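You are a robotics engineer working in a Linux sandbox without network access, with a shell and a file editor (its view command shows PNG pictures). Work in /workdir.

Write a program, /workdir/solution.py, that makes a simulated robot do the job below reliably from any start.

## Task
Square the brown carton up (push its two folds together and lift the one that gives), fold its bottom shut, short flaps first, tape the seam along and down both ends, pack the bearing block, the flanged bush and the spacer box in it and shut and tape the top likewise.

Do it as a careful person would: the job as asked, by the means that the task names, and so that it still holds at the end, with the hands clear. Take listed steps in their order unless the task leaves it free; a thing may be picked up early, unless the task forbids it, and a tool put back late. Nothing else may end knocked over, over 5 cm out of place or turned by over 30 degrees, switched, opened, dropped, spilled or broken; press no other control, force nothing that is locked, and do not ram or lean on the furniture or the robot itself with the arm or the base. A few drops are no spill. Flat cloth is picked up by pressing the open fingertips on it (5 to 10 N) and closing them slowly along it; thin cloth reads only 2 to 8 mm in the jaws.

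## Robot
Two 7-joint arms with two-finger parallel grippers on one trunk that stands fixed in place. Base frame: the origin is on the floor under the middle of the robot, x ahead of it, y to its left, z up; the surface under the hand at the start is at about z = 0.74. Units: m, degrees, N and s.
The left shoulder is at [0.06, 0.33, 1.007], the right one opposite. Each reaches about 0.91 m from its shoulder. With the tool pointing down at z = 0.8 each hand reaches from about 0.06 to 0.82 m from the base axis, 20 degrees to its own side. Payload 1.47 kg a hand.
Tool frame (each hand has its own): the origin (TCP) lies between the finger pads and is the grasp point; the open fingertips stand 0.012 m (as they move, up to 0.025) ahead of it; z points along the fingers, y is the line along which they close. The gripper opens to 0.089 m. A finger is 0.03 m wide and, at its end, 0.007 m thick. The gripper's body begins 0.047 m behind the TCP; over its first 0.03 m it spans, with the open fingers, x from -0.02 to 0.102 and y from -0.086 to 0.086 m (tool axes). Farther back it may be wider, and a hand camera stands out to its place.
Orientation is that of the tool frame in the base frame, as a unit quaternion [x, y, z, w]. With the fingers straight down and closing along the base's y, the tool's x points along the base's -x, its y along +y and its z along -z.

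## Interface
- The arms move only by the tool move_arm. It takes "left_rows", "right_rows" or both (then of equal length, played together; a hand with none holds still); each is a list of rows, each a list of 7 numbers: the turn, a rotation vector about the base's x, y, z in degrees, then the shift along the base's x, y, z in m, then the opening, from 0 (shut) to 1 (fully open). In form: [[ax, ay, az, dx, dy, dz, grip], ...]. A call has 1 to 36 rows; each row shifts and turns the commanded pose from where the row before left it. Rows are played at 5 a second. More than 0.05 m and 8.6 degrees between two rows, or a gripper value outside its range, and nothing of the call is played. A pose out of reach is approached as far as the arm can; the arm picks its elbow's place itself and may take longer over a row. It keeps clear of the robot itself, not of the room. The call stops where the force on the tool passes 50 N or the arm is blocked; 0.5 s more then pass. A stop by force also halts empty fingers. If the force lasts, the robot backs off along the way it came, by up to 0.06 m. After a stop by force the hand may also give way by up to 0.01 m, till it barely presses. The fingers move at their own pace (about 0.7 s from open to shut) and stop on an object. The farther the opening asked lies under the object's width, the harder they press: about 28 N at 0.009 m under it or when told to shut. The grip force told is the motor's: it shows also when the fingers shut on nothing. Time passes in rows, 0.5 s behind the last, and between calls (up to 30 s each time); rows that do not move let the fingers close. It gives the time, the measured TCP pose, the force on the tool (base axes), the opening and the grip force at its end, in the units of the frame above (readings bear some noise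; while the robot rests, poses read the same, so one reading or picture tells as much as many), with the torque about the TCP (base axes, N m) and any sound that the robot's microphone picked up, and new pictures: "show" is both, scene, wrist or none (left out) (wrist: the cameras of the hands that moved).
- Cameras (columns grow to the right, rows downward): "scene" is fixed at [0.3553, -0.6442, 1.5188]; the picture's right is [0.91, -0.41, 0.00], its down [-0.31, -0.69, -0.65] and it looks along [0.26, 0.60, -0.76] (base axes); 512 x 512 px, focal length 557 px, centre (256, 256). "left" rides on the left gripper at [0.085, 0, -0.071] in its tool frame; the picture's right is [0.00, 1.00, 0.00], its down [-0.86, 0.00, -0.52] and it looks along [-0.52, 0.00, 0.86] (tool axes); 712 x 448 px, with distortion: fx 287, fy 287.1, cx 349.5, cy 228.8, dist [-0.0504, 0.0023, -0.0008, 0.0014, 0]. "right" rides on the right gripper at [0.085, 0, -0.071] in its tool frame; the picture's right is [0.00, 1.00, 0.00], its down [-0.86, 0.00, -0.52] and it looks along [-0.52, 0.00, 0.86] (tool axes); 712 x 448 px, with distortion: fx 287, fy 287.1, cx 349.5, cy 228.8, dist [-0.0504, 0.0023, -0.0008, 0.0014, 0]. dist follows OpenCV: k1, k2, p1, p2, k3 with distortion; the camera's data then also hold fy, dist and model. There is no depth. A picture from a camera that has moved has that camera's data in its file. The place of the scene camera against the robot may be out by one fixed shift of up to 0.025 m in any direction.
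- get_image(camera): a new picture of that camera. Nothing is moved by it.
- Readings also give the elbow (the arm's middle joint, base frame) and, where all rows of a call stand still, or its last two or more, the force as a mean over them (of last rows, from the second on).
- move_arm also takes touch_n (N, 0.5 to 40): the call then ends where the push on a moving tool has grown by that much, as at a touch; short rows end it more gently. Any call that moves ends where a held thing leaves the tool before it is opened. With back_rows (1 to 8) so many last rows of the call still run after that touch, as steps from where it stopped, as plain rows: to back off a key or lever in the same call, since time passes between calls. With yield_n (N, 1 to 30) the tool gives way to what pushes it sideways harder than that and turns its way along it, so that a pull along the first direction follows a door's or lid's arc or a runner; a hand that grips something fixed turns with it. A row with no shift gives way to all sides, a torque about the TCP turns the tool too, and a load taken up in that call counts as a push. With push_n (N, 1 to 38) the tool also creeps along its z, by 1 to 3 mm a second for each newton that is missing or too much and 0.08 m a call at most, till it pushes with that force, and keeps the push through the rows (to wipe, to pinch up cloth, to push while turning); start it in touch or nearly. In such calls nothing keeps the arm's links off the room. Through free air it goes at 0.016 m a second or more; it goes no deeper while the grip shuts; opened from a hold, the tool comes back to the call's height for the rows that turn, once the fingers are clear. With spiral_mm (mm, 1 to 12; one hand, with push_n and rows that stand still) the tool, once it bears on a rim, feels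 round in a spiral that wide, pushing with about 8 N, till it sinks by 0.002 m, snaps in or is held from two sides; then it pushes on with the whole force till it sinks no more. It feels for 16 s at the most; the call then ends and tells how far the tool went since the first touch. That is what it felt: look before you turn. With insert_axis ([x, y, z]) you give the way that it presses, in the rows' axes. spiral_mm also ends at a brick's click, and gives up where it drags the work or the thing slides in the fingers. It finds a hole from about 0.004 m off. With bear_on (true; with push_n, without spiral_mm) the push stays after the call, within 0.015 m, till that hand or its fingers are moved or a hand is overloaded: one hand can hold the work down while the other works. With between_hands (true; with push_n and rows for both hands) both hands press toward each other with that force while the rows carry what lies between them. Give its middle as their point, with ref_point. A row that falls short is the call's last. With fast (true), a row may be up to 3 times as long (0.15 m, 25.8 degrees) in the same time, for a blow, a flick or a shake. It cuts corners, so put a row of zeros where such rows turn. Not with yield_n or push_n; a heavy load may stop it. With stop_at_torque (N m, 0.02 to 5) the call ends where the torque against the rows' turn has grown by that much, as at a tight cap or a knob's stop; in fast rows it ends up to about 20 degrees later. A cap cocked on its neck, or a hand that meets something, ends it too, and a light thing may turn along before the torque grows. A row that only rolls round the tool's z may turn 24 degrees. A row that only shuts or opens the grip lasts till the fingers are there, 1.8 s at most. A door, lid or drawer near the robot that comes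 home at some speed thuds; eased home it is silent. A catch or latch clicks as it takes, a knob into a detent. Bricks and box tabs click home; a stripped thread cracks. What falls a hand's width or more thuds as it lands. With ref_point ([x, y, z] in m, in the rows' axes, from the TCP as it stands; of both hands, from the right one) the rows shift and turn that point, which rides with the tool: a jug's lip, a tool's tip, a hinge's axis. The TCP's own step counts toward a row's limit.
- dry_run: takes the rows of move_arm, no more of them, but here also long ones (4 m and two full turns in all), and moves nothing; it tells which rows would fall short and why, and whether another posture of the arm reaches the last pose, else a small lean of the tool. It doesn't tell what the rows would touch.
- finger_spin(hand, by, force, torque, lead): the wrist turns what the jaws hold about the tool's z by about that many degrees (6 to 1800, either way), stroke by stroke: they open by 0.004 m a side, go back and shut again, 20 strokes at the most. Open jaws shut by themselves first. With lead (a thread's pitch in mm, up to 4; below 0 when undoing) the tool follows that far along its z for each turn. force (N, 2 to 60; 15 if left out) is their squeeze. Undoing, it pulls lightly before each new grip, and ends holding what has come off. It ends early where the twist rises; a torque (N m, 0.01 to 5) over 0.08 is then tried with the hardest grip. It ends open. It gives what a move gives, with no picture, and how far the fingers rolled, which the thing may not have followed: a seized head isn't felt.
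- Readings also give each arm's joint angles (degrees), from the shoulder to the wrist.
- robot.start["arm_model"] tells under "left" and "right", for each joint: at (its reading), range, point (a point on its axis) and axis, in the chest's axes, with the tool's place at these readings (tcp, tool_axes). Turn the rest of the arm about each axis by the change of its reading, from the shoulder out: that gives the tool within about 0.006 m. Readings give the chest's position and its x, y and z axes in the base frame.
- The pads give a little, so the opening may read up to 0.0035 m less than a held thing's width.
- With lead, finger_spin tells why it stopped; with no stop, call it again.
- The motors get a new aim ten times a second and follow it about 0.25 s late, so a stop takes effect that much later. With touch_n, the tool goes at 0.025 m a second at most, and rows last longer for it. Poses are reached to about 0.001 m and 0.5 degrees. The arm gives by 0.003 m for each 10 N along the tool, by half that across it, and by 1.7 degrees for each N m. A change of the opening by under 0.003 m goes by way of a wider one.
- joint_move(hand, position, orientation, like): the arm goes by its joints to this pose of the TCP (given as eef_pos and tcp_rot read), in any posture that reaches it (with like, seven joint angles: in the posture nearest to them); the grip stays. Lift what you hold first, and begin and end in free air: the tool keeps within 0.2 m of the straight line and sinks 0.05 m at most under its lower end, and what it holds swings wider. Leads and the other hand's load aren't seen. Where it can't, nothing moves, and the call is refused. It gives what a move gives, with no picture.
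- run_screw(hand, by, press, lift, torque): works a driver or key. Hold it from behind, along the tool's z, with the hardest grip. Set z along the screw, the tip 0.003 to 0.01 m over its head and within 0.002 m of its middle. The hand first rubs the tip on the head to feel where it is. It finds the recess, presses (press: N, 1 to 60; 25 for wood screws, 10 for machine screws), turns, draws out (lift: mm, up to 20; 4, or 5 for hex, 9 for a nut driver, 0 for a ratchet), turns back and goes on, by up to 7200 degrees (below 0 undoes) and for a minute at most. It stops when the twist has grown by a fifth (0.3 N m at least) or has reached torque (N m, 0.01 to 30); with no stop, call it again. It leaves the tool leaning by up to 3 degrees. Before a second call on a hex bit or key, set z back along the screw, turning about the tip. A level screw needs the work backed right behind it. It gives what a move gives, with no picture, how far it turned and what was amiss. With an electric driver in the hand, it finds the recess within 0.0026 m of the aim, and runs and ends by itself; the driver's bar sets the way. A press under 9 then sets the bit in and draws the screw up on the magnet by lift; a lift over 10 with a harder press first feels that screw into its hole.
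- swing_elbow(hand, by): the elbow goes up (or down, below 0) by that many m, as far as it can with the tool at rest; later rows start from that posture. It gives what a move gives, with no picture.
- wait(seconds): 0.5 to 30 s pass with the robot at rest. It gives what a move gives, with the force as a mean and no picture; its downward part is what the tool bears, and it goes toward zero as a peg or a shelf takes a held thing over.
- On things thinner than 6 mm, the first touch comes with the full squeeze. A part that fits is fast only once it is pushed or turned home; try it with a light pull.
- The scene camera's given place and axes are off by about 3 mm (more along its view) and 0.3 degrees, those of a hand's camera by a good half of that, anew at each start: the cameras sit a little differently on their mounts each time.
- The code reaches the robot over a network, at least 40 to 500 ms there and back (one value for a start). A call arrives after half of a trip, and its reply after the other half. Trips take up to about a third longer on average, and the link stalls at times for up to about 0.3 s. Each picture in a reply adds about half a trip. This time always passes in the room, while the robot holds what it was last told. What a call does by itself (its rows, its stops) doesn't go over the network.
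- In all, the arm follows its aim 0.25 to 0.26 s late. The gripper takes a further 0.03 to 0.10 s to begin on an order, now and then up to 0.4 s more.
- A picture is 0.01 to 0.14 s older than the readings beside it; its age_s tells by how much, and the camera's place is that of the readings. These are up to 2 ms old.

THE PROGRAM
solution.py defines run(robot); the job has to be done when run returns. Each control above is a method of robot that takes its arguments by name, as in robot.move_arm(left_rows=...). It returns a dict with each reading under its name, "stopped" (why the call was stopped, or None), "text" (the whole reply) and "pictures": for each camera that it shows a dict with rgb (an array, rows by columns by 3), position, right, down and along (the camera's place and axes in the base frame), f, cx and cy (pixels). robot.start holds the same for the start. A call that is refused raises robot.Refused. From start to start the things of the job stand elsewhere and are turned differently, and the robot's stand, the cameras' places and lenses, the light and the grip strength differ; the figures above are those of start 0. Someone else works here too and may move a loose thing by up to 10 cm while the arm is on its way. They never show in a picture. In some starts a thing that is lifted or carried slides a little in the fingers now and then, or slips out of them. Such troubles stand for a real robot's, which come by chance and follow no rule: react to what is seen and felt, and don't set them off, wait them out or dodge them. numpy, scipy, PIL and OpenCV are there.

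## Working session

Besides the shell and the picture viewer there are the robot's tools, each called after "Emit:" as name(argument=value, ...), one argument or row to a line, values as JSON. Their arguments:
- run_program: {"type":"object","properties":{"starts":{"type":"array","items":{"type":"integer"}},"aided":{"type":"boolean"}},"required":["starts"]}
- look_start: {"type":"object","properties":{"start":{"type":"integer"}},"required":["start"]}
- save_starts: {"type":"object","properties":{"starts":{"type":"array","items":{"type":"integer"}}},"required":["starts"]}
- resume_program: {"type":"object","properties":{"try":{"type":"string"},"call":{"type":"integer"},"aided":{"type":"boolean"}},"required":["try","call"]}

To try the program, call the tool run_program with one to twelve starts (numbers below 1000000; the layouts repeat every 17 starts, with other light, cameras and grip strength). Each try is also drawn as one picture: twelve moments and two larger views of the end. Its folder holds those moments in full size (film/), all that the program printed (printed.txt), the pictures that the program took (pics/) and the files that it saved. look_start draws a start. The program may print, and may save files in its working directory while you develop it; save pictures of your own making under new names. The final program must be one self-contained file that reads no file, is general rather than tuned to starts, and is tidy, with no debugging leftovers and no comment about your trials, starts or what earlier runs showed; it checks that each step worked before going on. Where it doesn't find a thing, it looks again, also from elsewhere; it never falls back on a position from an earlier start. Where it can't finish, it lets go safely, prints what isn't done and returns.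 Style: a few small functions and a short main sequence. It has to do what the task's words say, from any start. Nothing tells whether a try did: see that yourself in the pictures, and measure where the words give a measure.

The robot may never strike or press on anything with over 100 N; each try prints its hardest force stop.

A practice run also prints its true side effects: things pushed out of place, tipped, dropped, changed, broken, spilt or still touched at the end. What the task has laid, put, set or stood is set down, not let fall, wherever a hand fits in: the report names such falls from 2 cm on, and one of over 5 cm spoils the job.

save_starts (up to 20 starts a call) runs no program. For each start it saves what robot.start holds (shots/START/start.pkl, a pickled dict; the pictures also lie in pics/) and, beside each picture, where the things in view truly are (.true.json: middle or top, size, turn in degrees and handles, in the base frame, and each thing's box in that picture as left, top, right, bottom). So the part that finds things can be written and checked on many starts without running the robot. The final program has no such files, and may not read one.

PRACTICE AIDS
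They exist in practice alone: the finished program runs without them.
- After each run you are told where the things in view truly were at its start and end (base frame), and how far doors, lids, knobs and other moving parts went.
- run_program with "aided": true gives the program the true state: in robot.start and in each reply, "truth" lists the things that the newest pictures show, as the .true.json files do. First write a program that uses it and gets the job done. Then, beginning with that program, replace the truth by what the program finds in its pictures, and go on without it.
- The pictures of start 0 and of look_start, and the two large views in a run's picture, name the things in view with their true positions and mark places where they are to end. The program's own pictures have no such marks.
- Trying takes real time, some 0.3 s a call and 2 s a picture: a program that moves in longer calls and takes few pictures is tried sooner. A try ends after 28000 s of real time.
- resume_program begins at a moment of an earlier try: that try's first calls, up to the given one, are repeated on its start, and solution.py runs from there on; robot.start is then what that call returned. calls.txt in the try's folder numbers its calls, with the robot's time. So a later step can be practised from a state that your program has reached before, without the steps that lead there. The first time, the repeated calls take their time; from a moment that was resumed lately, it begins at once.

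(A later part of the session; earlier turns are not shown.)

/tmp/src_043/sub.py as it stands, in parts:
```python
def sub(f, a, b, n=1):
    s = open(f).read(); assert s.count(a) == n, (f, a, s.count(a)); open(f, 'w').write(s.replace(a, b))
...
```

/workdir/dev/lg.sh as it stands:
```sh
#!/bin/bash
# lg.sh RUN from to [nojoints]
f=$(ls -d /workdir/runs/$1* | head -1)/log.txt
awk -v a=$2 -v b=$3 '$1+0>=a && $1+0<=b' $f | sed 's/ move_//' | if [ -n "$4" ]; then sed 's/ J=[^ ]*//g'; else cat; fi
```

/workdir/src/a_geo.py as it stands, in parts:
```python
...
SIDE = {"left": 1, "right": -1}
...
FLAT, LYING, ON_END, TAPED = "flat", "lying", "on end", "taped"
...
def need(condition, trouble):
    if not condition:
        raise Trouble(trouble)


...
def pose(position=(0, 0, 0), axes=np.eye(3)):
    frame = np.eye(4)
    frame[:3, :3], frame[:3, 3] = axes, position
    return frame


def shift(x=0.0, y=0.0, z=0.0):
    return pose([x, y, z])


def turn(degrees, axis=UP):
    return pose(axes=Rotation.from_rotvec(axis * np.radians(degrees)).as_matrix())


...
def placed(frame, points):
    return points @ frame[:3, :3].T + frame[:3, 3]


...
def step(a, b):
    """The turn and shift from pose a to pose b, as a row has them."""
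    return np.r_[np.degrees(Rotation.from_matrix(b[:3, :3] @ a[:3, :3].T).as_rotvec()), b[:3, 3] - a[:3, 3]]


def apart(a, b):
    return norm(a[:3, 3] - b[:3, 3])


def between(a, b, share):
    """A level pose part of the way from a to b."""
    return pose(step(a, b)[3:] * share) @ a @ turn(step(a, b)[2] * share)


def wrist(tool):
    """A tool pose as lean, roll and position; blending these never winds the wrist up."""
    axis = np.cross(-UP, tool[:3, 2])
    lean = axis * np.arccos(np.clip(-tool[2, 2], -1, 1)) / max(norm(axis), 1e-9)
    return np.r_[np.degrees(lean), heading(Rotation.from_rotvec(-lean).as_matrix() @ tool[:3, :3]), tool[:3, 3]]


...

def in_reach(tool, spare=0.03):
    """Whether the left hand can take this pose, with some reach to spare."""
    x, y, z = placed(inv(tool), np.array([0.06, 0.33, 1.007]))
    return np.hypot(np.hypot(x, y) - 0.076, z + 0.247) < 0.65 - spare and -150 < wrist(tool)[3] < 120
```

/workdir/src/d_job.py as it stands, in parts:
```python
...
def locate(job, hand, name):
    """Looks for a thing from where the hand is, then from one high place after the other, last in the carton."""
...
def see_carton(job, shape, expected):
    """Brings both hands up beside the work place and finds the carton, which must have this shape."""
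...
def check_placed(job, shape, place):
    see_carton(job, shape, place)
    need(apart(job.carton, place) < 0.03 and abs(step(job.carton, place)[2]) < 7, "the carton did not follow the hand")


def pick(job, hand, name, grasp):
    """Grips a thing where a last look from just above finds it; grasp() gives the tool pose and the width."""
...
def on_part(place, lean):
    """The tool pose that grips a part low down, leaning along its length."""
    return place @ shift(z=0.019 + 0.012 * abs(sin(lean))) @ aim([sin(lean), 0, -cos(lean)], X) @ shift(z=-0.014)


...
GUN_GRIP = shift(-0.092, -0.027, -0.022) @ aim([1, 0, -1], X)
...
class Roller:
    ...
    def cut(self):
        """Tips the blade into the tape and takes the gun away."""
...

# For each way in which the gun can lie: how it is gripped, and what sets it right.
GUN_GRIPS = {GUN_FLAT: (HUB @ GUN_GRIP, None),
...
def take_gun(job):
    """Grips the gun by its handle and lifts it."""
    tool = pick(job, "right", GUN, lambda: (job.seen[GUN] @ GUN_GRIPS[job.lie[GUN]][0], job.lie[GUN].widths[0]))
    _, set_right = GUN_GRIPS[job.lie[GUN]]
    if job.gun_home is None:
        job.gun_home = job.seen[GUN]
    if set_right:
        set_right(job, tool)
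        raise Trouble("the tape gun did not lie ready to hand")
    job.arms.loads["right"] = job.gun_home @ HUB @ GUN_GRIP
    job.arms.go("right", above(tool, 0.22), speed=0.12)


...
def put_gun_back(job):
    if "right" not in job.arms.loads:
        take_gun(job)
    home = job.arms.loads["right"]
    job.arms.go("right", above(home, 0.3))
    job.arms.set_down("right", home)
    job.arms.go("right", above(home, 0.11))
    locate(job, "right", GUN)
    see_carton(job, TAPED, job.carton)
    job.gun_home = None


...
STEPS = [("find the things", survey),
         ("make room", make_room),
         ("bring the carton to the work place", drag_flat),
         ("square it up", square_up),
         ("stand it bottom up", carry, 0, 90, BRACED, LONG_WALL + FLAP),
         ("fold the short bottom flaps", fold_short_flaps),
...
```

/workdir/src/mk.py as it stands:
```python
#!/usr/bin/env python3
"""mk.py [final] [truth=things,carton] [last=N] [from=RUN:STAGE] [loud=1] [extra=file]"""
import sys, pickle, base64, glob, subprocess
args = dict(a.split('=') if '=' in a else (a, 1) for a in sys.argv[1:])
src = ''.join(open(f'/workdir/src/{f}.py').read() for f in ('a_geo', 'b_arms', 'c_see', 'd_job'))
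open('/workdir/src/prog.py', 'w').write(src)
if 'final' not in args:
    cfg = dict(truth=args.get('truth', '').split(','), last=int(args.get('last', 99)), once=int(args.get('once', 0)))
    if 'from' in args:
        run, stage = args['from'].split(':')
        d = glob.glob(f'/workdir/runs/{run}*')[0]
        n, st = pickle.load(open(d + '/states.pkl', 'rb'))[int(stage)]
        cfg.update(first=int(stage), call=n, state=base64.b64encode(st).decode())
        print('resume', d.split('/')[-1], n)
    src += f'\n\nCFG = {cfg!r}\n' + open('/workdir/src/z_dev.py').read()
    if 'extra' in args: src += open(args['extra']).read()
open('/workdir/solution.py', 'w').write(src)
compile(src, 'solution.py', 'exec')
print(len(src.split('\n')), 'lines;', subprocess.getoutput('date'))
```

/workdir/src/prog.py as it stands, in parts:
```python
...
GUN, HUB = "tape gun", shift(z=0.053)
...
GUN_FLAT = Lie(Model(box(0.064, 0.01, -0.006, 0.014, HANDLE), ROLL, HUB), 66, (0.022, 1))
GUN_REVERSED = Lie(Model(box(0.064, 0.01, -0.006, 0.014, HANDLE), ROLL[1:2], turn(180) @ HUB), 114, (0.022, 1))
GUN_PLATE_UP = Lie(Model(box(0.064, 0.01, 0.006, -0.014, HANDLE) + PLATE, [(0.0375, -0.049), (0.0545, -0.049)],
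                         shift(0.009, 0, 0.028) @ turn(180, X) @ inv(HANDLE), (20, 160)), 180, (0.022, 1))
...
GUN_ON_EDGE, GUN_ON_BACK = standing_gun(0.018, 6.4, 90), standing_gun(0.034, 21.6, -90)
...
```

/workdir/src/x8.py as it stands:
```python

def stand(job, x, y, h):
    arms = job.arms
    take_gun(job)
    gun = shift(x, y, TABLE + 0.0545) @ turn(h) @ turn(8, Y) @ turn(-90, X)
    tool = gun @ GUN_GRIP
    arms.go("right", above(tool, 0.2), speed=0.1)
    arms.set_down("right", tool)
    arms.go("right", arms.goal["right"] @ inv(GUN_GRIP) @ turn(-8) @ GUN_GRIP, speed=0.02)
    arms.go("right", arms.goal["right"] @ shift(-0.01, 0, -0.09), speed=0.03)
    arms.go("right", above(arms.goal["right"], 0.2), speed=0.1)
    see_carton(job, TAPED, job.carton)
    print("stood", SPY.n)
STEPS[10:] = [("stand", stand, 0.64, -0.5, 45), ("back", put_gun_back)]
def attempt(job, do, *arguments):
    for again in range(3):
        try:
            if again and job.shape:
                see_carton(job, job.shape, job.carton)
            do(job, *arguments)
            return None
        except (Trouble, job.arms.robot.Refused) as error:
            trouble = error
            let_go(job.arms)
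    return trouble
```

```bash
cd /workdir; grep "  see " runs/061_start35/log.txt | cut -c1-150; dev/lg.sh 061 264 276 1 | cut -c1-200;  dev/lg.sh 061 300 340 1 | grep -v "get_i\|locate" | cut -c1-200; dev/lg.sh 061 360 380 1 | grep -v "get_i\|locate" | cut -c1-200
```

```text
  see 208 tape gun true (0.823,-0.451,24.0) vis (0.827,-0.452,23.4) lie0 [2.2,-2.9,-0.6] [0.52, 0.28, 0.27]
  see 240 tape gun true (0.887,-0.427,23.0) vis (0.890,-0.429,22.3) lie0 [2.5,-2.9,-0.7] [0.53, 0.34, 0.32]
  see 244 tape gun true (0.887,-0.427,23.0) vis (0.890,-0.429,22.3) lie0 [2.2,-2.7,-0.7] [0.5, 0.3, 0.28]
  see 262 tape gun true (0.883,-0.437,27.0) vis (0.886,-0.439,26.4) lie0 [2.2,-3.0,-0.6] [0.49, 0.32, 0.26]
  see 284 tape gun true (0.628,-0.513,41.0) vis None None n/a []
  see 287 tape gun true (0.628,-0.513,41.0) vis None None n/a []
  see 290 tape gun true (0.628,-0.513,41.0) vis (0.567,-0.593,45.9) lie3 [-99.2,-20.3,4.9] [0.42, 0.32, 0.28]
  see 294 tape gun true (0.562,-0.566,14.0) vis None None n/a [0.24, 0.2, 0.18]
  see 297 tape gun true (0.562,-0.566,14.0) vis None None n/a [0.31, 0.25, 0.22]
  see 300 tape gun true (0.562,-0.566,14.0) vis (0.445,-0.598,10.7) lie3 [-121.4,-3.0,-3.3] [0.36, 0.28, 0.22]
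  see 304 tape gun true (0.562,-0.566,14.0) vis None None n/a [0.34, 0.29, 0.28]
  see 307 tape gun true (0.562,-0.566,14.0) vis None None n/a [0.3, 0.27, 0.25]
  see 310 tape gun true (0.562,-0.566,14.0) vis (0.445,-0.597,9.9) lie3 [-121.1,-2.3,-4.1] [0.35, 0.27, 0.22]
  see 319 tape gun true (0.565,-0.569,16.0) vis None None n/a [0.32, 0.3, 0.29]
  see 322 tape gun true (0.565,-0.569,16.0) vis None None n/a [0.26, 0.26, 0.25]
  see 325 tape gun true (0.565,-0.569,16.0) vis None None n/a [0.34, 0.26, 0.24]
  see 328 tape gun true (0.565,-0.569,16.0) vis (0.462,-0.609,13.7) lie2 [-110.2,-10.4,-2.3] [0.38, 0.37, 0.34]
  see 350 tape gun true (0.549,-0.521,39.0) vis (0.443,-0.602,40.3) lie4 [-133.4,3.8,1.3] [0.46, 0.24, 0.22]
  see 354 tape gun true (0.549,-0.521,39.0) vis None None n/a [0.34, 0.2, 0.17]
  see 357 tape gun true (0.549,-0.521,39.0) vis (0.439,-0.595,37.3) lie4 [-132.0,11.9,-1.7] [0.47, 0.35, 0.22]
  see 391 tape gun true (0.643,-0.458,25.0) vis None None n/a [0.25, 0.21, 0.21]
  see 394 tape gun true (0.643,-0.458,25.0) vis (0.645,-0.460,24.5) lie0 [1.3,-2.1,-0.5] [0.53, 0.33, 0.31]
  see 398 tape gun true (0.643,-0.458,25.0) vis (0.647,-0.460,24.5) lie0 [2.8,-3.0,-0.5] [0.53, 0.28, 0.27]
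  see 411 tape gun true (0.824,-0.452,24.0) vis (0.828,-0.454,23.0) lie0 [2.6,-3.8,-1.0] [0.52, 0.29, 0.28]
264 t=570 pick:549/take:214 |r p=[0.815,-0.501,0.772] e=[-1,3,1],0 F=[0.0,-0.5,-0.4] w=48.3/0.1
265 t=572 pick:549/take:215 |r p=[0.815,-0.502,0.772] e=[-1,3,1],0 F=[-0.1,0.0,0.4] w=21.9/23.4
266 t=574 stand:1222/take_gun:880 |r p=[0.816,-0.504,0.993] e=[0,0,2],0 F=[0.2,-0.1,-3.8] w=21.9/23.0
267 t=579 stand:1225 |r p=[0.591,-0.577,1.036] e=[-3,1,2],0 F=[-0.5,-0.2,-4.0] w=21.9/23.1
268 t=582 stand:1226/set_down:225 |r p=[0.594,-0.576,0.866] e=[0,1,2],0 F=[-1.0,0.1,-4.9] w=21.9/23.0
269 t=585 stand:1226/set_down:226 |r p=[0.593,-0.577,0.833] e=[0,0,0],0 F=[-0.3,-0.5,-2.8] w=21.9/23.6 STOP row 11 (right hand): the force on the tool changed by as mu
270 t=586 wait stand:1226/set_down:226 |r p=[0.593,-0.577,0.833] e=[0,0,0],0 F=[0.2,0.1,-3.2] w=21.9/22.9
271 t=587 stand:1226/set_down:226 |l p=[0.549,0.21,1.108] e=[0,0,0],0 F=[-0.1,0.2,-0.5] w=88.5/0.1 |r p=[0.593,-0.577,0.833] e=[0,0,0],0 F=[0.2,-0.2,-3.0] w=21.9/22.6
272 t=589 stand:1226/set_down:229 |r p=[0.594,-0.576,0.832] e=[1,1,-1],0 F=[-0.6,-0.0,-0.8] w=50.1/0.0
273 t=591 stand:1227 |r p=[0.59,-0.58,0.82] e=[0,0,-1],0 F=[-0.9,0.2,-0.2] w=49.8/0.2
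274 t=596 stand:1228 |r p=[0.501,-0.59,0.819] e=[1,1,-2],0 F=[0.0,0.0,0.2] w=49.8/0.4
275 t=599 stand:1229 |r p=[0.5,-0.589,1.018] e=[0,2,-2],0 F=[0.1,-0.4,0.0] w=49.8/0.1
276 t=604 stand:1230/see_carton:525 |l p=[0.548,0.21,1.108] e=[0,0,0],0 F=[0.8,0.4,-0.1] w=88.5/0.0 |r p=[0.549,-0.209,1.108] e=[0,1,0],0 F=[0.5,-0.6,-0.4] w=88.9/0.2
301 t=651 take_gun:872/pick:551 |r p=[0.571,-0.588,1.005] e=[0,1,0],0 F=[0.5,-0.8,-0.5] w=88.9/0.0
302 t=653 take_gun:872/pick:546 |r p=[0.45,-0.598,0.903] e=[-1,-1,0],0 F=[0.8,0.3,1.3] w=88.9/0.0
311 t=670 pick:549/take:213 |r p=[0.451,-0.597,0.842] e=[-1,0,0],0 F=[-0.2,0.1,-0.1] w=58.9/0.0
312 t=673 pick:549/take:214 |r p=[0.45,-0.598,0.792] e=[-1,-1,0],0 F=[0.2,-0.8,-0.2] w=58.9/0.0
313 t=674 pick:549/take:215 |r p=[0.45,-0.598,0.793] e=[-1,-1,1],0 F=[-0.3,0.2,1.3] w=0.2/17.2
314 t=675 pick:549/take:219 |r p=[0.451,-0.598,0.793] e=[-1,-1,0],0 F=[-0.2,-0.2,0.2] w=59.1/0.0
315 t=677 pick:549/take:220 |r p=[0.45,-0.596,0.901] e=[-1,0,-2],0 F=[-0.3,-0.5,-1.3] w=59.1/0.1
316 t=678 take_gun:872/pick:551 |r p=[0.45,-0.596,1.006] e=[-1,1,0],0 F=[0.1,0.1,0.2] w=59.1/0.0
317 t=680 take_gun:872/pick:546 |r p=[0.45,-0.596,0.902] e=[-2,1,-1],0 F=[0.4,0.4,-0.6] w=88.7/0.0
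329 t=701 pick:549/take:213 |r p=[0.466,-0.608,0.827] e=[1,0,0],0 F=[0.8,0.2,-0.1] w=58.8/0.0
330 t=704 pick:549/take:214 |r p=[0.464,-0.608,0.777] e=[0,1,0],0 F=[0.0,0.2,0.1] w=58.8/0.0
331 t=706 pick:549/take:215 |r p=[0.465,-0.608,0.778] e=[0,1,0],0 F=[0.2,0.0,0.0] w=34.2/23.0
332 t=709 take_gun:877/lay_flat:830 |r p=[0.458,-0.579,0.786] e=[0,-1,-1],1 F=[0.0,0.0,-3.4] w=34.2/22.7 LIM
333 t=710 take_gun:877/lay_flat:832 |r p=[0.458,-0.579,0.786] e=[1,0,-1],0 F=[-0.3,0.5,-0.8] w=54.9/6.0 LIM
334 t=712 take_gun:877/lay_flat:833 |r p=[0.451,-0.578,0.794] e=[0,0,0],0 F=[-1.7,1.6,-1.0] w=60.1/14.1 STOP row 5 (right hand): the held thing left the tool; the comma LIM
335 t=713 wait take_gun:877/lay_flat:833
336 t=714 take_gun:877/lay_flat:833 |l p=[0.549,0.21,1.108] e=[0,-1,0],0 F=[0.2,-0.2,-0.2] w=88.5/0.0
337 t=717 take_gun:877/lay_flat:833 |r p=[0.43,-0.568,0.83] e=[1,1,0],0 F=[-0.8,-0.4,0.1] w=53.8/0.0
338 t=718 let_go:997 |r p=[0.43,-0.568,0.83] e=[1,1,0],0 F=[-0.1,0.2,0.2] w=53.8/0.1
339 t=722 let_go:998 |r p=[0.43,-0.567,1.05] e=[1,2,0],0 F=[-0.1,-0.4,0.1] w=53.8/0.1
340 t=722 let_go:997 |l p=[0.549,0.211,1.108] e=[0,0,0],0 F=[0.0,0.2,0.1] w=88.5/0.1
360 t=762 pick:549/take:215 |r p=[0.47,-0.574,0.774] e=[2,-1,1],0 F=[-0.1,0.0,1.0] w=22.1/22.8
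361 t=766 turn_over:853/move_gun:838 |r p=[0.568,-0.527,0.991] e=[2,0,-2],0 F=[-0.1,0.4,-5.2] w=22.1/22.5
362 t=769 move_gun:839/set_down:225 |r p=[0.567,-0.527,0.801] e=[1,0,-2],0 F=[0.2,0.7,-4.3] w=22.1/23.1
363 t=770 move_gun:839/set_down:226 |r p=[0.567,-0.528,0.796] e=[0,0,0],0 F=[0.2,-0.2,-3.3] w=22.1/22.8 STOP row 4 (right hand): the force on the tool changed by as muc
364 t=772 waitgun:839/set_down:226
365 t=772 move_gun:839/set_down:226 |l p=[0.549,0.21,1.108] e=[0,0,0],0 F=[-1.1,0.0,-0.3] w=88.5/0.1
366 t=775 move_gun:839/set_down:229 |r p=[0.567,-0.528,0.795] e=[0,0,-1],1 F=[-0.2,-0.0,-0.2] w=49.6/0.6
367 t=776 turn_over:854/take:213 |r p=[0.524,-0.546,0.826] e=[-1,1,0],1 F=[-0.1,-0.2,0.3] w=47.5/0.1
368 t=779 turn_over:854/take:214 |r p=[0.524,-0.545,0.776] e=[-1,2,0],1 F=[-0.2,0.4,-0.6] w=47.5/0.0
369 t=781 turn_over:854/take:215 |r p=[0.524,-0.545,0.776] e=[-1,2,-1],1 F=[0.1,0.5,-0.0] w=22.0/23.2
370 t=782 take_gun:877/turn_over:855 |r p=[0.523,-0.546,0.776] e=[-2,0,0],1 F=[0.4,0.5,-0.1] w=22.0/14.0
371 t=787 take_gun:877/turn_over:856 |r p=[0.639,-0.492,1.033] e=[1,2,-3],0 F=[0.4,0.6,-4.3] w=22.0/13.9
372 t=788 take_gun:877/turn_over:857 |r p=[0.639,-0.492,1.034] e=[1,2,-3],0 F=[0.0,0.3,-4.2] w=22.0/23.0
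373 t=796 take_gun:877/turn_over:858 |r p=[0.527,-0.545,0.928] e=[0,0,1],2 F=[0.6,-0.4,1.6] w=22.0/22.5
374 t=798 turn_over:859/set_down:225 |r p=[0.53,-0.542,0.804] e=[0,3,-3],1 F=[1.7,0.8,-1.6] w=22.0/23.5
375 t=800 turn_over:859/set_down:226 |r p=[0.529,-0.543,0.79] e=[0,0,0],0 F=[-0.1,-0.7,-1.4] w=22.0/22.7 STOP row 6 (right hand): the force on the tool changed by as muc
376 t=802 wait turn_over:859/set_down:226
377 t=803 turn_over:859/set_down:226 |l p=[0.549,0.21,1.108] e=[0,0,0],0 F=[0.2,-0.2,0.1] w=88.5/0.0
378 t=805 turn_over:859/set_down:229 |r p=[0.529,-0.543,0.789] e=[0,0,0],0 F=[0.1,0.0,-0.1] w=49.6/0.0
379 t=806 let_go:997 |r p=[0.529,-0.543,0.79] e=[0,0,0],0 F=[-0.1,0.1,-0.3] w=49.6/0.1
380 t=809 let_go:998 |r p=[0.529,-0.543,1.009] e=[0,-1,-1],0 F=[-0.2,-0.6,0.3] w=49.6/0.1
```

```bash
cd /workdir/src; python3 - <<'E'
from sub import *
sub('a_geo.py', '''def between(a, b, share):''', '''def close(a, b, distance, degrees):
    return apart(a, b) < distance and abs(step(a, b)[2]) < degrees


def between(a, b, share):''')
sub('d_job.py', 'apart(job.carton, place) < 0.03 and abs(step(job.carton, place)[2]) < 7', 'close(job.carton, place, 0.03, 7)')
sub('d_job.py', '''    locate(job, "right", GUN)
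    see_carton(job, TAPED''', '''    locate(job, "right", GUN)
    need(job.lie[GUN] is GUN_FLAT and close(job.seen[GUN], job.gun_home, 0.025, 15), "the tape gun is out of place")
    see_carton(job, TAPED''')
sub('x8.py','0.64, -0.5, 45','0.72, -0.47, 45')
E
./mk.py from=047_start35:10 extra=x8.py; cd ..; for f in runs/04[5-7]*/log.txt; do grep "  see.*tape gun" $f | grep -o "vis ([^)]*)" | xargs; done | tail -30
```

```text
resume 047_start35 205
1249 lines; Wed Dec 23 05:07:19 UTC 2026
vis (0.457,-0.429,-8.0) vis (0.458,-0.429,-8.1) vis (0.460,-0.430,-8.1) vis (0.459,-0.430,-8.1) vis (0.461,-0.430,-8.1) vis (0.461,-0.433,-8.5) vis (0.462,-0.440,-9.2) vis (0.464,-0.440,-9.2) vis (0.465,-0.447,-9.9) vis (0.468,-0.448,-10.3) vis (0.467,-0.450,-11.1) vis (0.468,-0.451,-11.1) vis (0.468,-0.451,-11.1) vis (0.471,-0.457,-12.2) vis (0.468,-0.458,-11.8) vis (0.472,-0.460,-12.2) vis (0.470,-0.458,-12.2) vis (0.472,-0.459,-12.2) vis (0.471,-0.459,-12.2) vis (0.472,-0.465,-13.3) vis (0.471,-0.472,-13.7) vis (0.471,-0.480,-13.7) vis (0.470,-0.486,-14.1) vis (0.471,-0.487,-14.5) vis (0.472,-0.488,-14.5) vis (0.474,-0.488,-14.9) vis (0.474,-0.488,-14.8) vis (0.476,-0.490,-16.0) vis (0.476,-0.492,-15.6) vis (0.476,-0.492,-15.6)
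vis (0.457,-0.429,-8.1) vis (0.458,-0.429,-8.1) vis (0.586,-0.382,1.7) vis (0.586,-0.383,1.7) vis (0.622,-0.308,-14.1) vis (0.622,-0.307,-14.5) vis (0.596,-0.351,-3.2)
vis (0.601,-0.507,88.7) vis (0.599,-0.506,-11.1) vis (0.601,-0.505,-11.1) vis (0.601,-0.509,-9.2) vis (0.601,-0.508,-9.2) vis (0.603,-0.506,-9.6)
vis (0.597,-0.351,-3.2) vis (0.597,-0.352,-3.2) vis (0.595,-0.356,0.9) vis (0.595,-0.356,0.9) vis (0.595,-0.356,0.9)
vis (0.576,-0.431,32.0) vis (0.576,-0.428,32.0) vis (0.579,-0.430,31.7)
vis (0.631,-0.547,32.4) vis (0.630,-0.547,33.5) vis (0.629,-0.546,33.5) vis (0.628,-0.546,33.5) vis (0.628,-0.547,35.8)
vis (0.822,-0.455,23.4) vis (0.824,-0.453,23.8) vis (0.827,-0.452,23.4) vis (0.827,-0.452,23.4) vis (0.829,-0.455,23.4)
vis (0.661,-0.524,28.7) vis (0.659,-0.522,29.8) vis (0.661,-0.521,29.8) vis (0.661,-0.520,29.8) vis (0.661,-0.518,30.5)
vis (0.756,-0.527,-7.7) vis (0.755,-0.526,-7.7) vis (0.755,-0.526,-7.7) vis (0.755,-0.526,-7.7) vis (0.754,-0.526,-7.7)
vis (0.706,-0.495,-10.3) vis (0.704,-0.492,-9.9) vis (0.711,-0.494,-8.9) vis (0.711,-0.494,-8.9) vis (0.713,-0.495,-8.9)
vis (0.578,-0.348,30.5) vis (0.577,-0.349,31.2) vis (0.575,-0.346,39.9) vis (0.575,-0.346,31.6) vis (0.576,-0.345,31.3)
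vis (0.681,-0.573,-11.1) vis (0.681,-0.574,-10.7) vis (0.689,-0.576,-10.3) vis (0.689,-0.577,-10.7) vis (0.690,-0.577,-9.2)
vis (0.660,-0.351,4.3) vis (0.660,-0.352,4.3) vis (0.662,-0.353,3.9) vis (0.662,-0.353,3.9) vis (0.662,-0.353,3.9)
vis (0.669,-0.539,9.5) vis (0.668,-0.542,9.5) vis (0.669,-0.543,10.7) vis (0.669,-0.543,10.7) vis (0.670,-0.544,11.4)
```

Emit:
resume_program(
  try="047_start35",
  call=205,
  aided=true,
)

```text
start 35: the program ran to its end; ended at 779 s after 219 calls; force stops 0; side effects: none; picture: runs/062_start35/film.png
truly, at the start (base frame, m): brown carton middle [0.66, -0.108, 0.742], turned -90.0 degrees; bearing block middle [0.745, 0.161, 0.753], turned -142.0 degrees; brown carton inside top [0.616, -0.108, 0.818], turned -90.0 degrees; flanged bush middle [0.544, 0.131, 0.755], turned -24.0 degrees; spacer box middle [0.529, 0.208, 0.755], turned -3.0 degrees; brown carton back bottom flap middle [0.572, -0.259, 0.751], turned to 0.0 degrees (shut 90.0, open 0.0); brown carton right bottom flap middle [0.576, -0.284, 0.744], turned to -0.0 degrees (shut 90.0, open 0.0); brown carton front bottom flap middle [0.571, -0.109, 0.742], turned to 0.0 degrees (shut 90.0, open 0.0); brown carton left bottom flap middle [0.575, -0.084, 0.748], turned to 0.0 degrees (shut 90.0, open 0.0); brown carton back wall middle [0.661, -0.258, 0.751], turned to 178.0 degrees (shut 90.0, open 0.0); brown carton right wall middle [0.661, -0.283, 0.744], turned to 2.0 degrees (shut 90.0, open 0.0); brown carton left wall middle [0.66, -0.083, 0.748], turned to 2.0 degrees (shut 90.0, open 0.0); brown carton back top flap middle [0.75, -0.258, 0.751], turned to 0.0 degrees (shut 90.0, open 0.0); brown carton right top flap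 middle [0.746, -0.283, 0.744], turned to -0.0 degrees (shut 90.0, open 0.0); brown carton front top flap middle [0.749, -0.108, 0.742], turned to 0.0 degrees (shut 90.0, open 0.0); brown carton left top flap middle [0.745, -0.083, 0.748], turned to 0.0 degrees (shut 90.0, open 0.0)
truly, at the end (base frame, m): brown carton middle [0.572, -0.074, 0.866], turned -21.0 degrees; bearing block middle [0.673, 0.36, 0.753], turned -143.0 degrees; brown carton inside top [0.599, -0.003, 0.911], turned -21.0 degrees; flanged bush middle [0.553, 0.48, 0.755], turned -23.0 degrees; spacer box middle [0.532, 0.36, 0.755], turned -3.0 degrees; red tape gun middle [0.85, -0.62, 0.767], turned 14.0 degrees; brown carton back bottom flap middle [0.615, 0.033, 0.917], turned to 90.2 degrees (shut 90.0, open 0.0); brown carton left bottom flap middle [0.541, 0.019, 0.913], turned to 89.9 degrees (shut 90.0, open 0.0); brown carton back wall middle [0.629, 0.068, 0.866], turned to 91.2 degrees (shut 90.0, open 0.0); brown carton left wall middle [0.505, 0.033, 0.866], turned to 88.8 degrees (shut 90.0, open 0.0); brown carton front bottom flap middle [0.585, -0.039, 0.917], turned to 90.2 degrees (shut 90.0, open 0.0); brown carton right bottom flap middle [0.66, -0.025, 0.913], turned to 89.9 degrees (shut 90.0, open 0.0); brown carton right wall middle [0.696, -0.039, 0.866], turned to 88.8 degrees (shut 90.0, open 0.0); brown carton back top flap middle [0.628, 0.068, 0.778], turned to 1.2 degrees (shut 90.0, open 0.0); brown carton left top flap middle [0.505, 0.033, 0.782], turned to 0.0 degrees (shut 90.0, open 0.0)
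truly, parts that move: brown carton back bottom flap turns from 90 (shut) to 0 (open) degrees: 0 at the start, 0 to 90.2 on the way, 90.2 at the end; brown carton right bottom flap turns from 90 (shut) to 0 (open) degrees: -0 at the start, -0 to 89.9 on the way, 89.9 at the end; brown carton front bottom flap turns from 90 (shut) to 0 (open) degrees: 0 at the start, 0 to 90.2 on the way, 90.2 at the end; brown carton left bottom flap turns from 90 (shut) to 0 (open) degrees: 0 at the start, 0 to 89.9 on the way, 89.9 at the end; brown carton back wall turns from 90 (shut) to 0 (open) degrees: 178 at the start, 91.2 to 178 on the way, 91.2 at the end; brown carton right wall turns from 90 (shut) to 0 (open) degrees: 2 at the start, 2 to 88.8 on the way, 88.8 at the end; brown carton left wall turns from 90 (shut) to 0 (open) degrees: 2 at the start, 2 to 88.8 on the way, 88.8 at the end; brown carton back top flap turns from 90 (shut) to 0 (open) degrees: 0 at the start, 0 to 1.2 on the way, 1.2 at the end
stood 227
TROUBLE 247 back Trouble('the tape gun did not lie ready to hand') ['put_gun_back:929', 'take_gun:882']
TROUBLE 279 back Trouble('a thing slipped out of the fingers') ['put_gun_back:932', 'set_down:229']
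TROUBLE 418 back Trouble('the tape gun could not be gripped') ['put_gun_back:929', 'take_gun:876']
GAVE UP 11 back the tape gun could not be gripped
```

```bash
cd /workdir; grep "  see " runs/062_start35/log.txt | cut -c1-150 | head -16; dev/lg.sh 062 238 280 1 | grep -v "get_i\|locate\|see_carton" | cut -c1-220; dev/lg.sh 062 295 322 | grep -v "get_i\|see_carton" | cut -c1-260; grep "tape gun" runs/047_start3[89]/log.txt runs/047_start4*/log.txt | grep "39.9"
```

```text
  see 208 tape gun true (0.823,-0.451,24.0) vis (0.827,-0.452,23.4) lie0 [2.2,-2.9,-0.6] [0.52, 0.28, 0.27]
  see 230 tape gun true (0.664,-0.525,38.0) vis None None n/a []
  see 233 tape gun true (0.644,-0.540,38.0) vis (0.553,-0.624,39.1) lie3 [-123.5,-10.9,1.1] [0.37, 0.26, 0.26]
  see 237 tape gun true (0.644,-0.540,38.0) vis (0.556,-0.624,38.0) lie3 [-121.2,-12.0,0.0] [0.4, 0.28, 0.17]
  see 268 tape gun true (0.667,-0.583,29.0) vis (0.670,-0.585,28.6) lie0 [1.4,-3.1,-0.4] [0.49, 0.3, 0.26]
  see 272 tape gun true (0.667,-0.583,29.0) vis (0.671,-0.585,29.1) lie0 [2.2,-2.7,0.1] [0.52, 0.27, 0.25]
  see 292 tape gun true (0.881,-0.601,14.0) vis (0.747,-0.628,14.4) lie4 [-136.6,6.0,0.4] [0.44, 0.23, 0.2]
  see 301 tape gun true (0.881,-0.601,14.0) vis (0.751,-0.627,14.0) lie4 [-132.8,5.8,0.0] [0.49, 0.26, 0.25]
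  see 326 tape gun true (0.881,-0.601,14.0) vis (0.752,-0.627,14.0) lie4 [-132.3,5.8,0.0] [0.42, 0.27, 0.26]
  see 351 tape gun true (0.881,-0.601,14.0) vis (0.751,-0.627,14.1) lie4 [-133.0,5.8,0.1] [0.38, 0.25, 0.21]
  see 376 tape gun true (0.881,-0.601,14.0) vis (0.751,-0.627,14.1) lie4 [-132.6,5.9,0.1] [0.38, 0.31, 0.21]
  see 401 tape gun true (0.881,-0.601,14.0) vis (0.751,-0.627,14.1) lie4 [-132.5,5.9,0.1] [0.36, 0.32, 0.2]
238 t=531 pick:553/take:217 |r p=[0.56,-0.621,0.842] e=[0,-1,-1],0 F=[-1.1,-0.3,0.9] w=58.5/0.0
239 t=534 pick:553/take:218 |r p=[0.562,-0.62,0.791] e=[1,-1,-2],0 F=[-0.3,-0.7,0.4] w=58.5/0.0
240 t=536 pick:553/take:219 |r p=[0.562,-0.62,0.791] e=[1,0,-2],0 F=[0.1,0.0,-0.2] w=34.0/22.9
241 t=538 take_gun:881/lay_flat:834 |r p=[0.578,-0.644,0.796] e=[-7,7,-3],7 F=[0.6,0.5,-2.0] w=34.0/23.1 ERR ERR TEXT ['right hand out of reach, approached as far as the arm can: row 11 (row 11: the arm is stretched; sho
242 t=540 wait take_gun:881/lay_flat:834
243 t=541 take_gun:881/lay_flat:834 |l p=[0.548,0.21,1.108] e=[0,0,0],0 F=[-0.1,-0.2,0.1] w=88.5/0.0 |r p=[0.579,-0.644,0.796] e=[0,0,0],0 F=[-0.2,0.1,-3.4] w=34.0/22.9
244 t=543 take_gun:881/lay_flat:836 |r p=[0.579,-0.645,0.797] e=[0,-1,1],0 F=[0.3,-0.4,-0.4] w=54.6/5.4
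245 t=545 take_gun:881/lay_flat:837 |r p=[0.578,-0.646,0.804] e=[1,17,-41],0 F=[1.1,0.6,-2.0] w=53.3/3.0 ERR ERR TEXT ['right hand out of reach, approached as far as the arm can: row 3 (row 3: the arm is stretched; short
246 t=546 wait take_gun:881/lay_flat:837
247 t=547 take_gun:881/lay_flat:837 |l p=[0.548,0.21,1.108] e=[0,0,0],0 F=[-0.2,0.2,-0.1] w=88.5/0.1
248 t=548 let_go:1002 |r p=[0.578,-0.646,0.804] e=[0,0,0],0 F=[-0.2,-1.1,-1.2] w=53.3/2.6
249 t=549 let_go:1003 |r p=[0.577,-0.646,0.83] e=[0,0,0],0 F=[-0.2,0.2,-1.3] w=54.8/3.8 STOP row 3 (right hand): the held thing left the tool; the comma ERR
250 t=551 wait let_go:1003
251 t=552 let_go:1003 |l p=[0.548,0.21,1.108] e=[0,0,0],0 F=[0.4,-0.1,0.8] w=88.5/0.1
252 t=553 let_go:1003 |r p=[0.576,-0.645,0.858] e=[0,0,0],0 F=[0.6,0.2,-1.5] w=53.3/0.1 STOP row 3 (right hand): the held thing left the tool; the comma ERR
253 t=554 wait let_go:1003
254 t=555 let_go:1003 |l p=[0.548,0.21,1.108] e=[0,0,0],0 F=[0.2,-0.2,0.1] w=88.5/0.1
255 t=557 let_go:1003 |r p=[0.573,-0.644,0.876] e=[-5,2,-147],1 F=[0.5,0.7,0.2] w=53.3/0.1 ERR ERR TEXT ['right hand out of reach, approached as far as the arm can: row 2 (row 2: the arm is stretched; short by 0.019 m an
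256 t=558 wait let_go:1003
257 t=559 let_go:1003 |l p=[0.548,0.21,1.108] e=[0,0,0],0 F=[0.0,0.0,-0.1] w=88.5/0.1
258 t=560 let_go:1002 |l p=[0.548,0.21,1.108] e=[0,0,0],0 F=[0.2,0.2,0.1] w=88.5/0.1
259 t=561 let_go:1003 |l p=[0.548,0.21,1.158] e=[-1,0,0],0 F=[-0.4,-0.6,0.4] w=88.5/0.0
266 t=575 take_gun:876/pick:550 |r p=[0.56,-0.62,0.903] e=[-1,0,1],0 F=[-0.2,-0.7,-0.4] w=88.7/0.1
269 t=580 take_gun:876/pick:555 |r p=[0.56,-0.621,1.007] e=[-1,-2,1],0 F=[0.2,-0.1,0.2] w=88.7/0.0
270 t=583 take_gun:876/pick:550 |r p=[0.602,-0.653,0.882] e=[0,1,1],0 F=[-0.5,0.0,0.3] w=88.7/0.1
273 t=588 pick:553/take:217 |r p=[0.603,-0.654,0.822] e=[0,-1,1],0 F=[1.0,-0.2,0.8] w=47.6/0.0
274 t=591 pick:553/take:218 |r p=[0.603,-0.654,0.772] e=[0,-1,1],0 F=[0.1,0.9,0.0] w=47.6/0.0
275 t=592 pick:553/take:219 |r p=[0.604,-0.653,0.772] e=[0,0,1],0 F=[0.1,0.4,0.0] w=22.0/22.5
276 t=595 put_gun_back:929/take_gun:884 |r p=[0.604,-0.654,0.991] e=[0,0,0],0 F=[-0.5,0.5,-4.2] w=22.0/23.2
277 t=597 put_gun_back:931 |r p=[0.754,-0.513,1.069] e=[1,1,-2],0 F=[-0.6,-0.9,0.5] w=7.8/2.5 heard thud SOUND
278 t=598 put_gun_back:932/set_down:229 |r p=[0.754,-0.515,1.07] e=[0,0,0],0 F=[0.4,-0.9,-0.7] w=0.0/16.3 STOP row 2 (right hand): the held thing left the tool; the comma STOP
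279 t=600 wait put_gun_back:932/set_down:229
280 t=601 let_go:1002 |r p=[0.754,-0.514,1.068] e=[0,0,0],0 F=[0.0,-0.1,0.1] w=26.6/0.0
295 t=624 wait take_gun:876/pick:550
296 t=625 take_gun:876/pick:550 |l p=[0.549,0.21,1.109] e=[0,0,0],0 F=[-0.2,0.3,0.0] w=88.5/0.1 J=[19,-18,-13,126,37,44,-6]
297 t=626 take_gun:876/pick:550 |r p=[0.719,-0.631,0.994] e=[-63,-12,111],17 F=[-0.1,-0.1,0.4] w=88.9/0.1 J=[-22,64,-41,21,51,93,-54] ERR ERR TEXT ['right hand out of reach, approached as far as the arm can: row 1 (row 1: the arm is stretched; short by 0.031 m
298 t=627 wait take_gun:876/pick:550
299 t=628 take_gun:876/pick:550 |l p=[0.549,0.21,1.109] e=[0,0,0],0 F=[0.2,0.0,0.0] w=88.5/0.0 J=[19,-18,-13,126,37,44,-6]
300 t=629 pick:551/locate:502 |r p=[0.719,-0.631,0.994] e=[0,0,0],0 F=[-0.1,0.3,-0.1] w=88.9/0.0 J=[-22,64,-41,21,51,93,-54]
302 t=632 pick:553/take:217 |r p=[0.72,-0.631,0.991] e=[-66,-12,168],16 F=[-0.2,0.2,-0.7] w=47.7/0.1 J=[-22,64,-41,21,51,93,-54] ERR ERR TEXT ['right hand out of reach, approached as far as the arm can: row 1 (row 1: the arm is stretched; short by 0.033 m and 
303 t=633 wait pick:553/take:217
304 t=634 pick:553/take:217 |l p=[0.549,0.21,1.109] e=[0,0,0],0 F=[-0.2,0.1,-0.1] w=88.5/0.0 J=[19,-18,-13,126,37,44,-6]
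305 t=635 pick:553/take:217 |r p=[0.723,-0.63,0.979] e=[-63,-11,156],15 F=[-1.3,0.5,-0.2] w=47.7/0.0 J=[-20,64,-40,24,48,91,-53] ERR ERR TEXT ['right hand out of reach, approached as far as the arm can: row 1 (row 1: the arm is stretched; short by 0.024 m and 
306 t=637 wait pick:553/take:217
307 t=638 pick:553/take:217 |l p=[0.549,0.21,1.109] e=[0,0,0],0 F=[0.0,-0.0,0.0] w=88.5/0.2 J=[19,-18,-13,126,37,44,-6]
308 t=639 pick:553/take:218 |r p=[0.726,-0.628,0.966] e=[-60,-9,192],14 F=[-0.5,0.3,-0.3] w=47.7/0.0 J=[-20,65,-38,23,46,90,-52] ERR ERR TEXT ['right hand out of reach, approached as far as the arm can: row 1 (row 1: the arm is stretched; short by 0.022 m and 
309 t=640 wait pick:553/take:218
310 t=641 pick:553/take:218 |l p=[0.549,0.21,1.109] e=[0,0,0],0 F=[0.2,-0.0,-0.2] w=88.5/0.0 J=[19,-18,-13,126,37,44,-6]
311 t=643 pick:553/take:219 |r p=[0.726,-0.628,0.966] e=[0,0,0],0 F=[-0.1,0.0,0.1] w=0.0/18.5 J=[-20,65,-38,23,46,90,-52]
312 t=644 pick:553/take:223 |r p=[0.726,-0.628,0.966] e=[0,0,0],0 F=[-0.2,-0.1,-0.2] w=47.5/0.1 J=[-20,65,-38,23,46,90,-52]
313 t=645 pick:553/take:224 |r p=[0.726,-0.628,0.965] e=[-60,-9,82],14 F=[-0.2,-1.1,-0.7] w=47.5/0.0 J=[-22,66,-37,20,46,91,-52] ERR ERR TEXT ['right hand out of reach, approached as far as the arm can: row 1 (row 1: the arm is stretched; short by 0.033 m and 
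314 t=646 wait pick:553/take:224
315 t=647 pick:553/take:224 |l p=[0.549,0.21,1.109] e=[0,0,0],0 F=[0.1,0.4,0.4] w=88.5/0.0 J=[19,-18,-13,126,37,44,-6]
316 t=648 take_gun:876/pick:555 |r p=[0.726,-0.628,0.964] e=[-56,-9,-31],14 F=[0.7,0.9,-0.1] w=47.5/0.0 J=[-22,66,-37,20,46,91,-52] ERR ERR TEXT ['right hand out of reach, approached as far as the arm can: row 1 (row 1: the arm is stretched; short by 0.022 m a
317 t=650 wait take_gun:876/pick:555
318 t=651 take_gun:876/pick:555 |l p=[0.549,0.21,1.109] e=[0,0,0],0 F=[0.2,0.1,0.2] w=88.5/0.1 J=[19,-18,-13,126,37,44,-6]
319 t=652 take_gun:876/pick:550 |r p=[0.726,-0.628,0.964] e=[-60,-9,82],14 F=[0.8,0.0,-0.9] w=88.9/0.0 J=[-22,66,-37,20,46,91,-52] ERR ERR TEXT ['right hand out of reach, approached as far as the arm can: row 1 (row 1: the arm is stretched; short by 0.023 m an
320 t=654 wait take_gun:876/pick:550
321 t=654 take_gun:876/pick:550 |l p=[0.549,0.21,1.109] e=[0,0,0],0 F=[0.3,0.1,0.3] w=88.5/0.1 J=[19,-18,-13,126,37,44,-6]
322 t=656 take_gun:876/pick:550 |r p=[0.727,-0.628,0.964] e=[-59,-9,81],14 F=[-0.1,0.2,0.3] w=88.9/0.0 J=[-21,66,-38,22,46,90,-52] ERR ERR TEXT ['right hand out of reach, approached as far as the arm can: row 1 (row 1: the arm is stretched; short by 0.032 m an
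runs/047_start41/log.txt:  see 198 tape gun true (0.574,-0.347,32.0) vis (0.575,-0.346,39.9) (0.022, 1) [1.6,0.1,7.9] [0.42, 0.21, 0.13]
```

View /workdir/runs/062_start35/film.png

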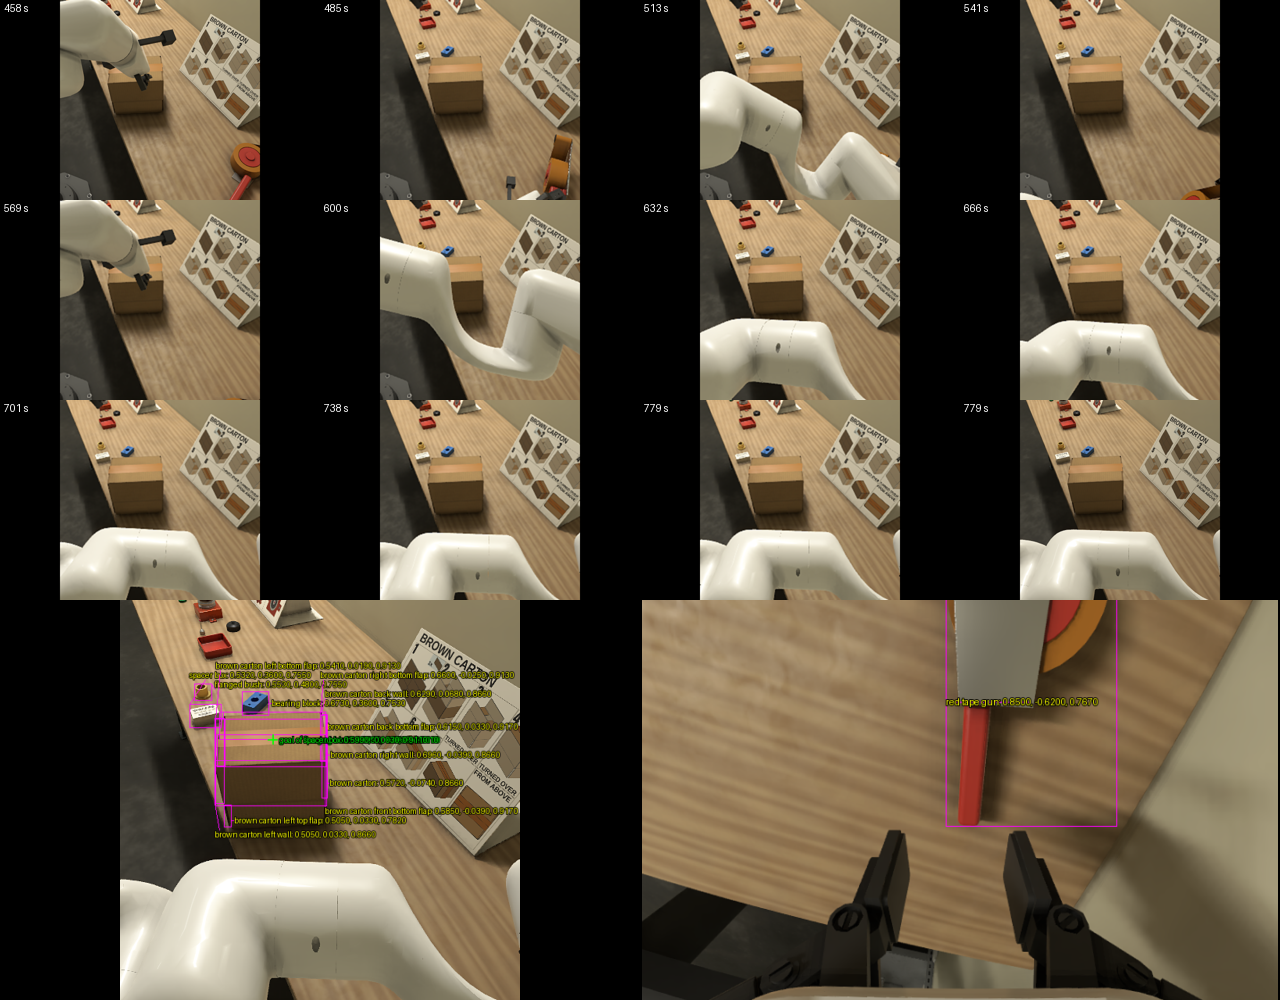

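```bash
cd /workdir/src; python3 - <<'E'
from sub import *
cut('a_geo.py' if 'def in_reach' in open('a_geo.py').read() else 'b_arms.py', 'def in_reach(', '< wrist(tool)[3] < 120', '''def stretch(hand, tool):
    """How far the wrist is from the shoulder in this pose."""
    x, y, z = placed(inv(tool), np.array([0.06, 0.33 * SIDE[hand], 1.007]))
    return np.hypot(np.hypot(x, y) - 0.076, z + 0.247)


def in_reach(tool, spare=0.03):
    """Whether the left hand can take this pose, with some reach to spare."""
    return stretch("left", tool) < 0.65 - spare and -150 ''')
cut('d_job.py', '# For each way in which the gun can lie', '    if job.gun_home is None:', '''# For each way in which the gun can lie: how it can be gripped, and what sets it right.
GUN_GRIPS = {GUN_FLAT: ([HUB @ GUN_GRIP], None),
             GUN_ON_EDGE: ([on_part(shift(0.01), 30)], lay_flat),
             GUN_ON_BACK: ([on_part(shift(0.01, 0, 0.017), 15)], lay_flat),
             GUN_REVERSED: ([on_part(turn(180) @ shift(-0.095, -0.027), 0)], turn_round),
             GUN_PLATE_UP: ([on_part(shift(0.034), lean) for lean in (0, 40)], turn_over)}


def gun_grasp(job):
    """The easiest tool pose that grips the gun's handle, and the handle's width there."""
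    tools = [job.seen[GUN] @ grip for grip in GUN_GRIPS[job.lie[GUN]][0]]
    return min(tools, key=lambda tool: stretch("right", tool)), job.lie[GUN].widths[0]


def take_gun(job):
    """Grips the gun by its handle and lifts it."""
    tool = pick(job, "right", GUN, lambda: gun_grasp(job))
    _, set_right = GUN_GRIPS[job.lie[GUN]]
''')
E
cat > x9.py <<'E'

STEPS[10:] = [("stand", None), ("back", put_gun_back)]
E
./mk.py from=062_start35:11 extra=x9.py; dev=../dev; $dev/lg.sh 062 284 290 1 | cut -c1-120
```

```text
resume 062_start35 227
1237 lines; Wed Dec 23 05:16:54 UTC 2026
284 t=608 see_carton:529 |l p=[0.548,0.21,1.109] e=[0,0,1],0 F=[-0.2,0.6,0.1] w=88.5/0.0 |r p=[0.549,-0.21,1.109] e=[0,0
285 t=609 joint see_carton:531 |l p=[0.549,0.21,1.109] e=[0,0,0],0 F=[-0.3,-0.6,0.7] w=88.5/0.0
286 t=610 joint see_carton:531 |r p=[0.548,-0.21,1.109] e=[0,0,0],0 F=[1.3,1.0,-0.5] w=88.9/0.1
287 t=611 see_carton:532 |l p=[0.549,0.21,1.109] e=[0,0,0],0 F=[0.0,0.2,0.1] w=88.5/0.1 |r p=[0.548,-0.21,1.109] e=[0,1,
288 t=611 get_i see_carton:532
289 t=611 get_i see_carton:532
290 t=616 take_gun:876/pick:550 |r p=[0.604,-0.653,0.882] e=[0,0,1],0 F=[-0.4,-0.2,-0.5] w=88.9/0.5
```

Emit:
resume_program(
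  try="062_start35",
  call=287,
  aided=true,
)

```text
start 35: the program ran to its end; ended at 660 s after 26 calls; force stops 2, the hardest at 50 N; side effects: none; picture: runs/063_start35/film.png
truly, at the start (base frame, m): brown carton middle [0.66, -0.108, 0.742], turned -90.0 degrees; bearing block middle [0.745, 0.161, 0.753], turned -142.0 degrees; brown carton inside top [0.616, -0.108, 0.818], turned -90.0 degrees; flanged bush middle [0.544, 0.131, 0.755], turned -24.0 degrees; spacer box middle [0.529, 0.208, 0.755], turned -3.0 degrees; brown carton back bottom flap middle [0.572, -0.259, 0.751], turned to 0.0 degrees (shut 90.0, open 0.0); brown carton right bottom flap middle [0.576, -0.284, 0.744], turned to -0.0 degrees (shut 90.0, open 0.0); brown carton front bottom flap middle [0.571, -0.109, 0.742], turned to 0.0 degrees (shut 90.0, open 0.0); brown carton left bottom flap middle [0.575, -0.084, 0.748], turned to 0.0 degrees (shut 90.0, open 0.0); brown carton back wall middle [0.661, -0.258, 0.751], turned to 178.0 degrees (shut 90.0, open 0.0); brown carton right wall middle [0.661, -0.283, 0.744], turned to 2.0 degrees (shut 90.0, open 0.0); brown carton left wall middle [0.66, -0.083, 0.748], turned to 2.0 degrees (shut 90.0, open 0.0); brown carton back top flap middle [0.75, -0.258, 0.751], turned to 0.0 degrees (shut 90.0, open 0.0); brown carton right top flap middle [0.746, -0.283, 0.744], turned to -0.0 degrees (shut 90.0, open 0.0); brown carton front top flap middle [0.749, -0.108, 0.742], turned to 0.0 degrees (shut 90.0, open 0.0); brown carton left top flap middle [0.745, -0.083, 0.748], turned to 0.0 degrees (shut 90.0, open 0.0)
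truly, at the end (base frame, m): brown carton middle [0.572, -0.074, 0.866], turned -21.0 degrees; bearing block middle [0.673, 0.36, 0.753], turned -143.0 degrees; brown carton inside top [0.599, -0.003, 0.911], turned -21.0 degrees; flanged bush middle [0.553, 0.48, 0.755], turned -23.0 degrees; spacer box middle [0.532, 0.36, 0.755], turned -3.0 degrees; brown carton front bottom flap middle [0.585, -0.039, 0.917], turned to 90.2 degrees (shut 90.0, open 0.0); brown carton back bottom flap middle [0.615, 0.033, 0.917], turned to 90.2 degrees (shut 90.0, open 0.0); brown carton left bottom flap middle [0.541, 0.019, 0.913], turned to 89.9 degrees (shut 90.0, open 0.0); brown carton right bottom flap middle [0.66, -0.025, 0.913], turned to 89.9 degrees (shut 90.0, open 0.0); brown carton back wall middle [0.629, 0.068, 0.866], turned to 91.2 degrees (shut 90.0, open 0.0); brown carton left wall middle [0.505, 0.033, 0.866], turned to 88.8 degrees (shut 90.0, open 0.0); brown carton right wall middle [0.696, -0.039, 0.866], turned to 88.8 degrees (shut 90.0, open 0.0); brown carton front top flap middle [0.572, -0.074, 0.778], turned to 0.6 degrees (shut 90.0, open 0.0); brown carton back top flap middle [0.628, 0.068, 0.778], turned to 1.2 degrees (shut 90.0, open 0.0); brown carton left top flap middle [0.505, 0.033, 0.782], turned to 0.0 degrees (shut 90.0, open 0.0); brown carton right top flap middle [0.696, -0.039, 0.782], turned to -0.0 degrees (shut 90.0, open 0.0)
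truly, parts that move: brown carton back bottom flap turns from 90 (shut) to 0 (open) degrees: 0 at the start, 0 to 90.2 on the way, 90.2 at the end; brown carton right bottom flap turns from 90 (shut) to 0 (open) degrees: -0 at the start, -0 to 89.9 on the way, 89.9 at the end; brown carton front bottom flap turns from 90 (shut) to 0 (open) degrees: 0 at the start, 0 to 90.2 on the way, 90.2 at the end; brown carton left bottom flap turns from 90 (shut) to 0 (open) degrees: 0 at the start, 0 to 89.9 on the way, 89.9 at the end; brown carton back wall turns from 90 (shut) to 0 (open) degrees: 178 at the start, 91.2 to 178 on the way, 91.2 at the end; brown carton right wall turns from 90 (shut) to 0 (open) degrees: 2 at the start, 2 to 88.8 on the way, 88.8 at the end; brown carton left wall turns from 90 (shut) to 0 (open) degrees: 2 at the start, 2 to 88.8 on the way, 88.8 at the end; brown carton back top flap turns from 90 (shut) to 0 (open) degrees: 0 at the start, 0 to 1.2 on the way, 1.2 at the end
DONE call 253 t=659
```

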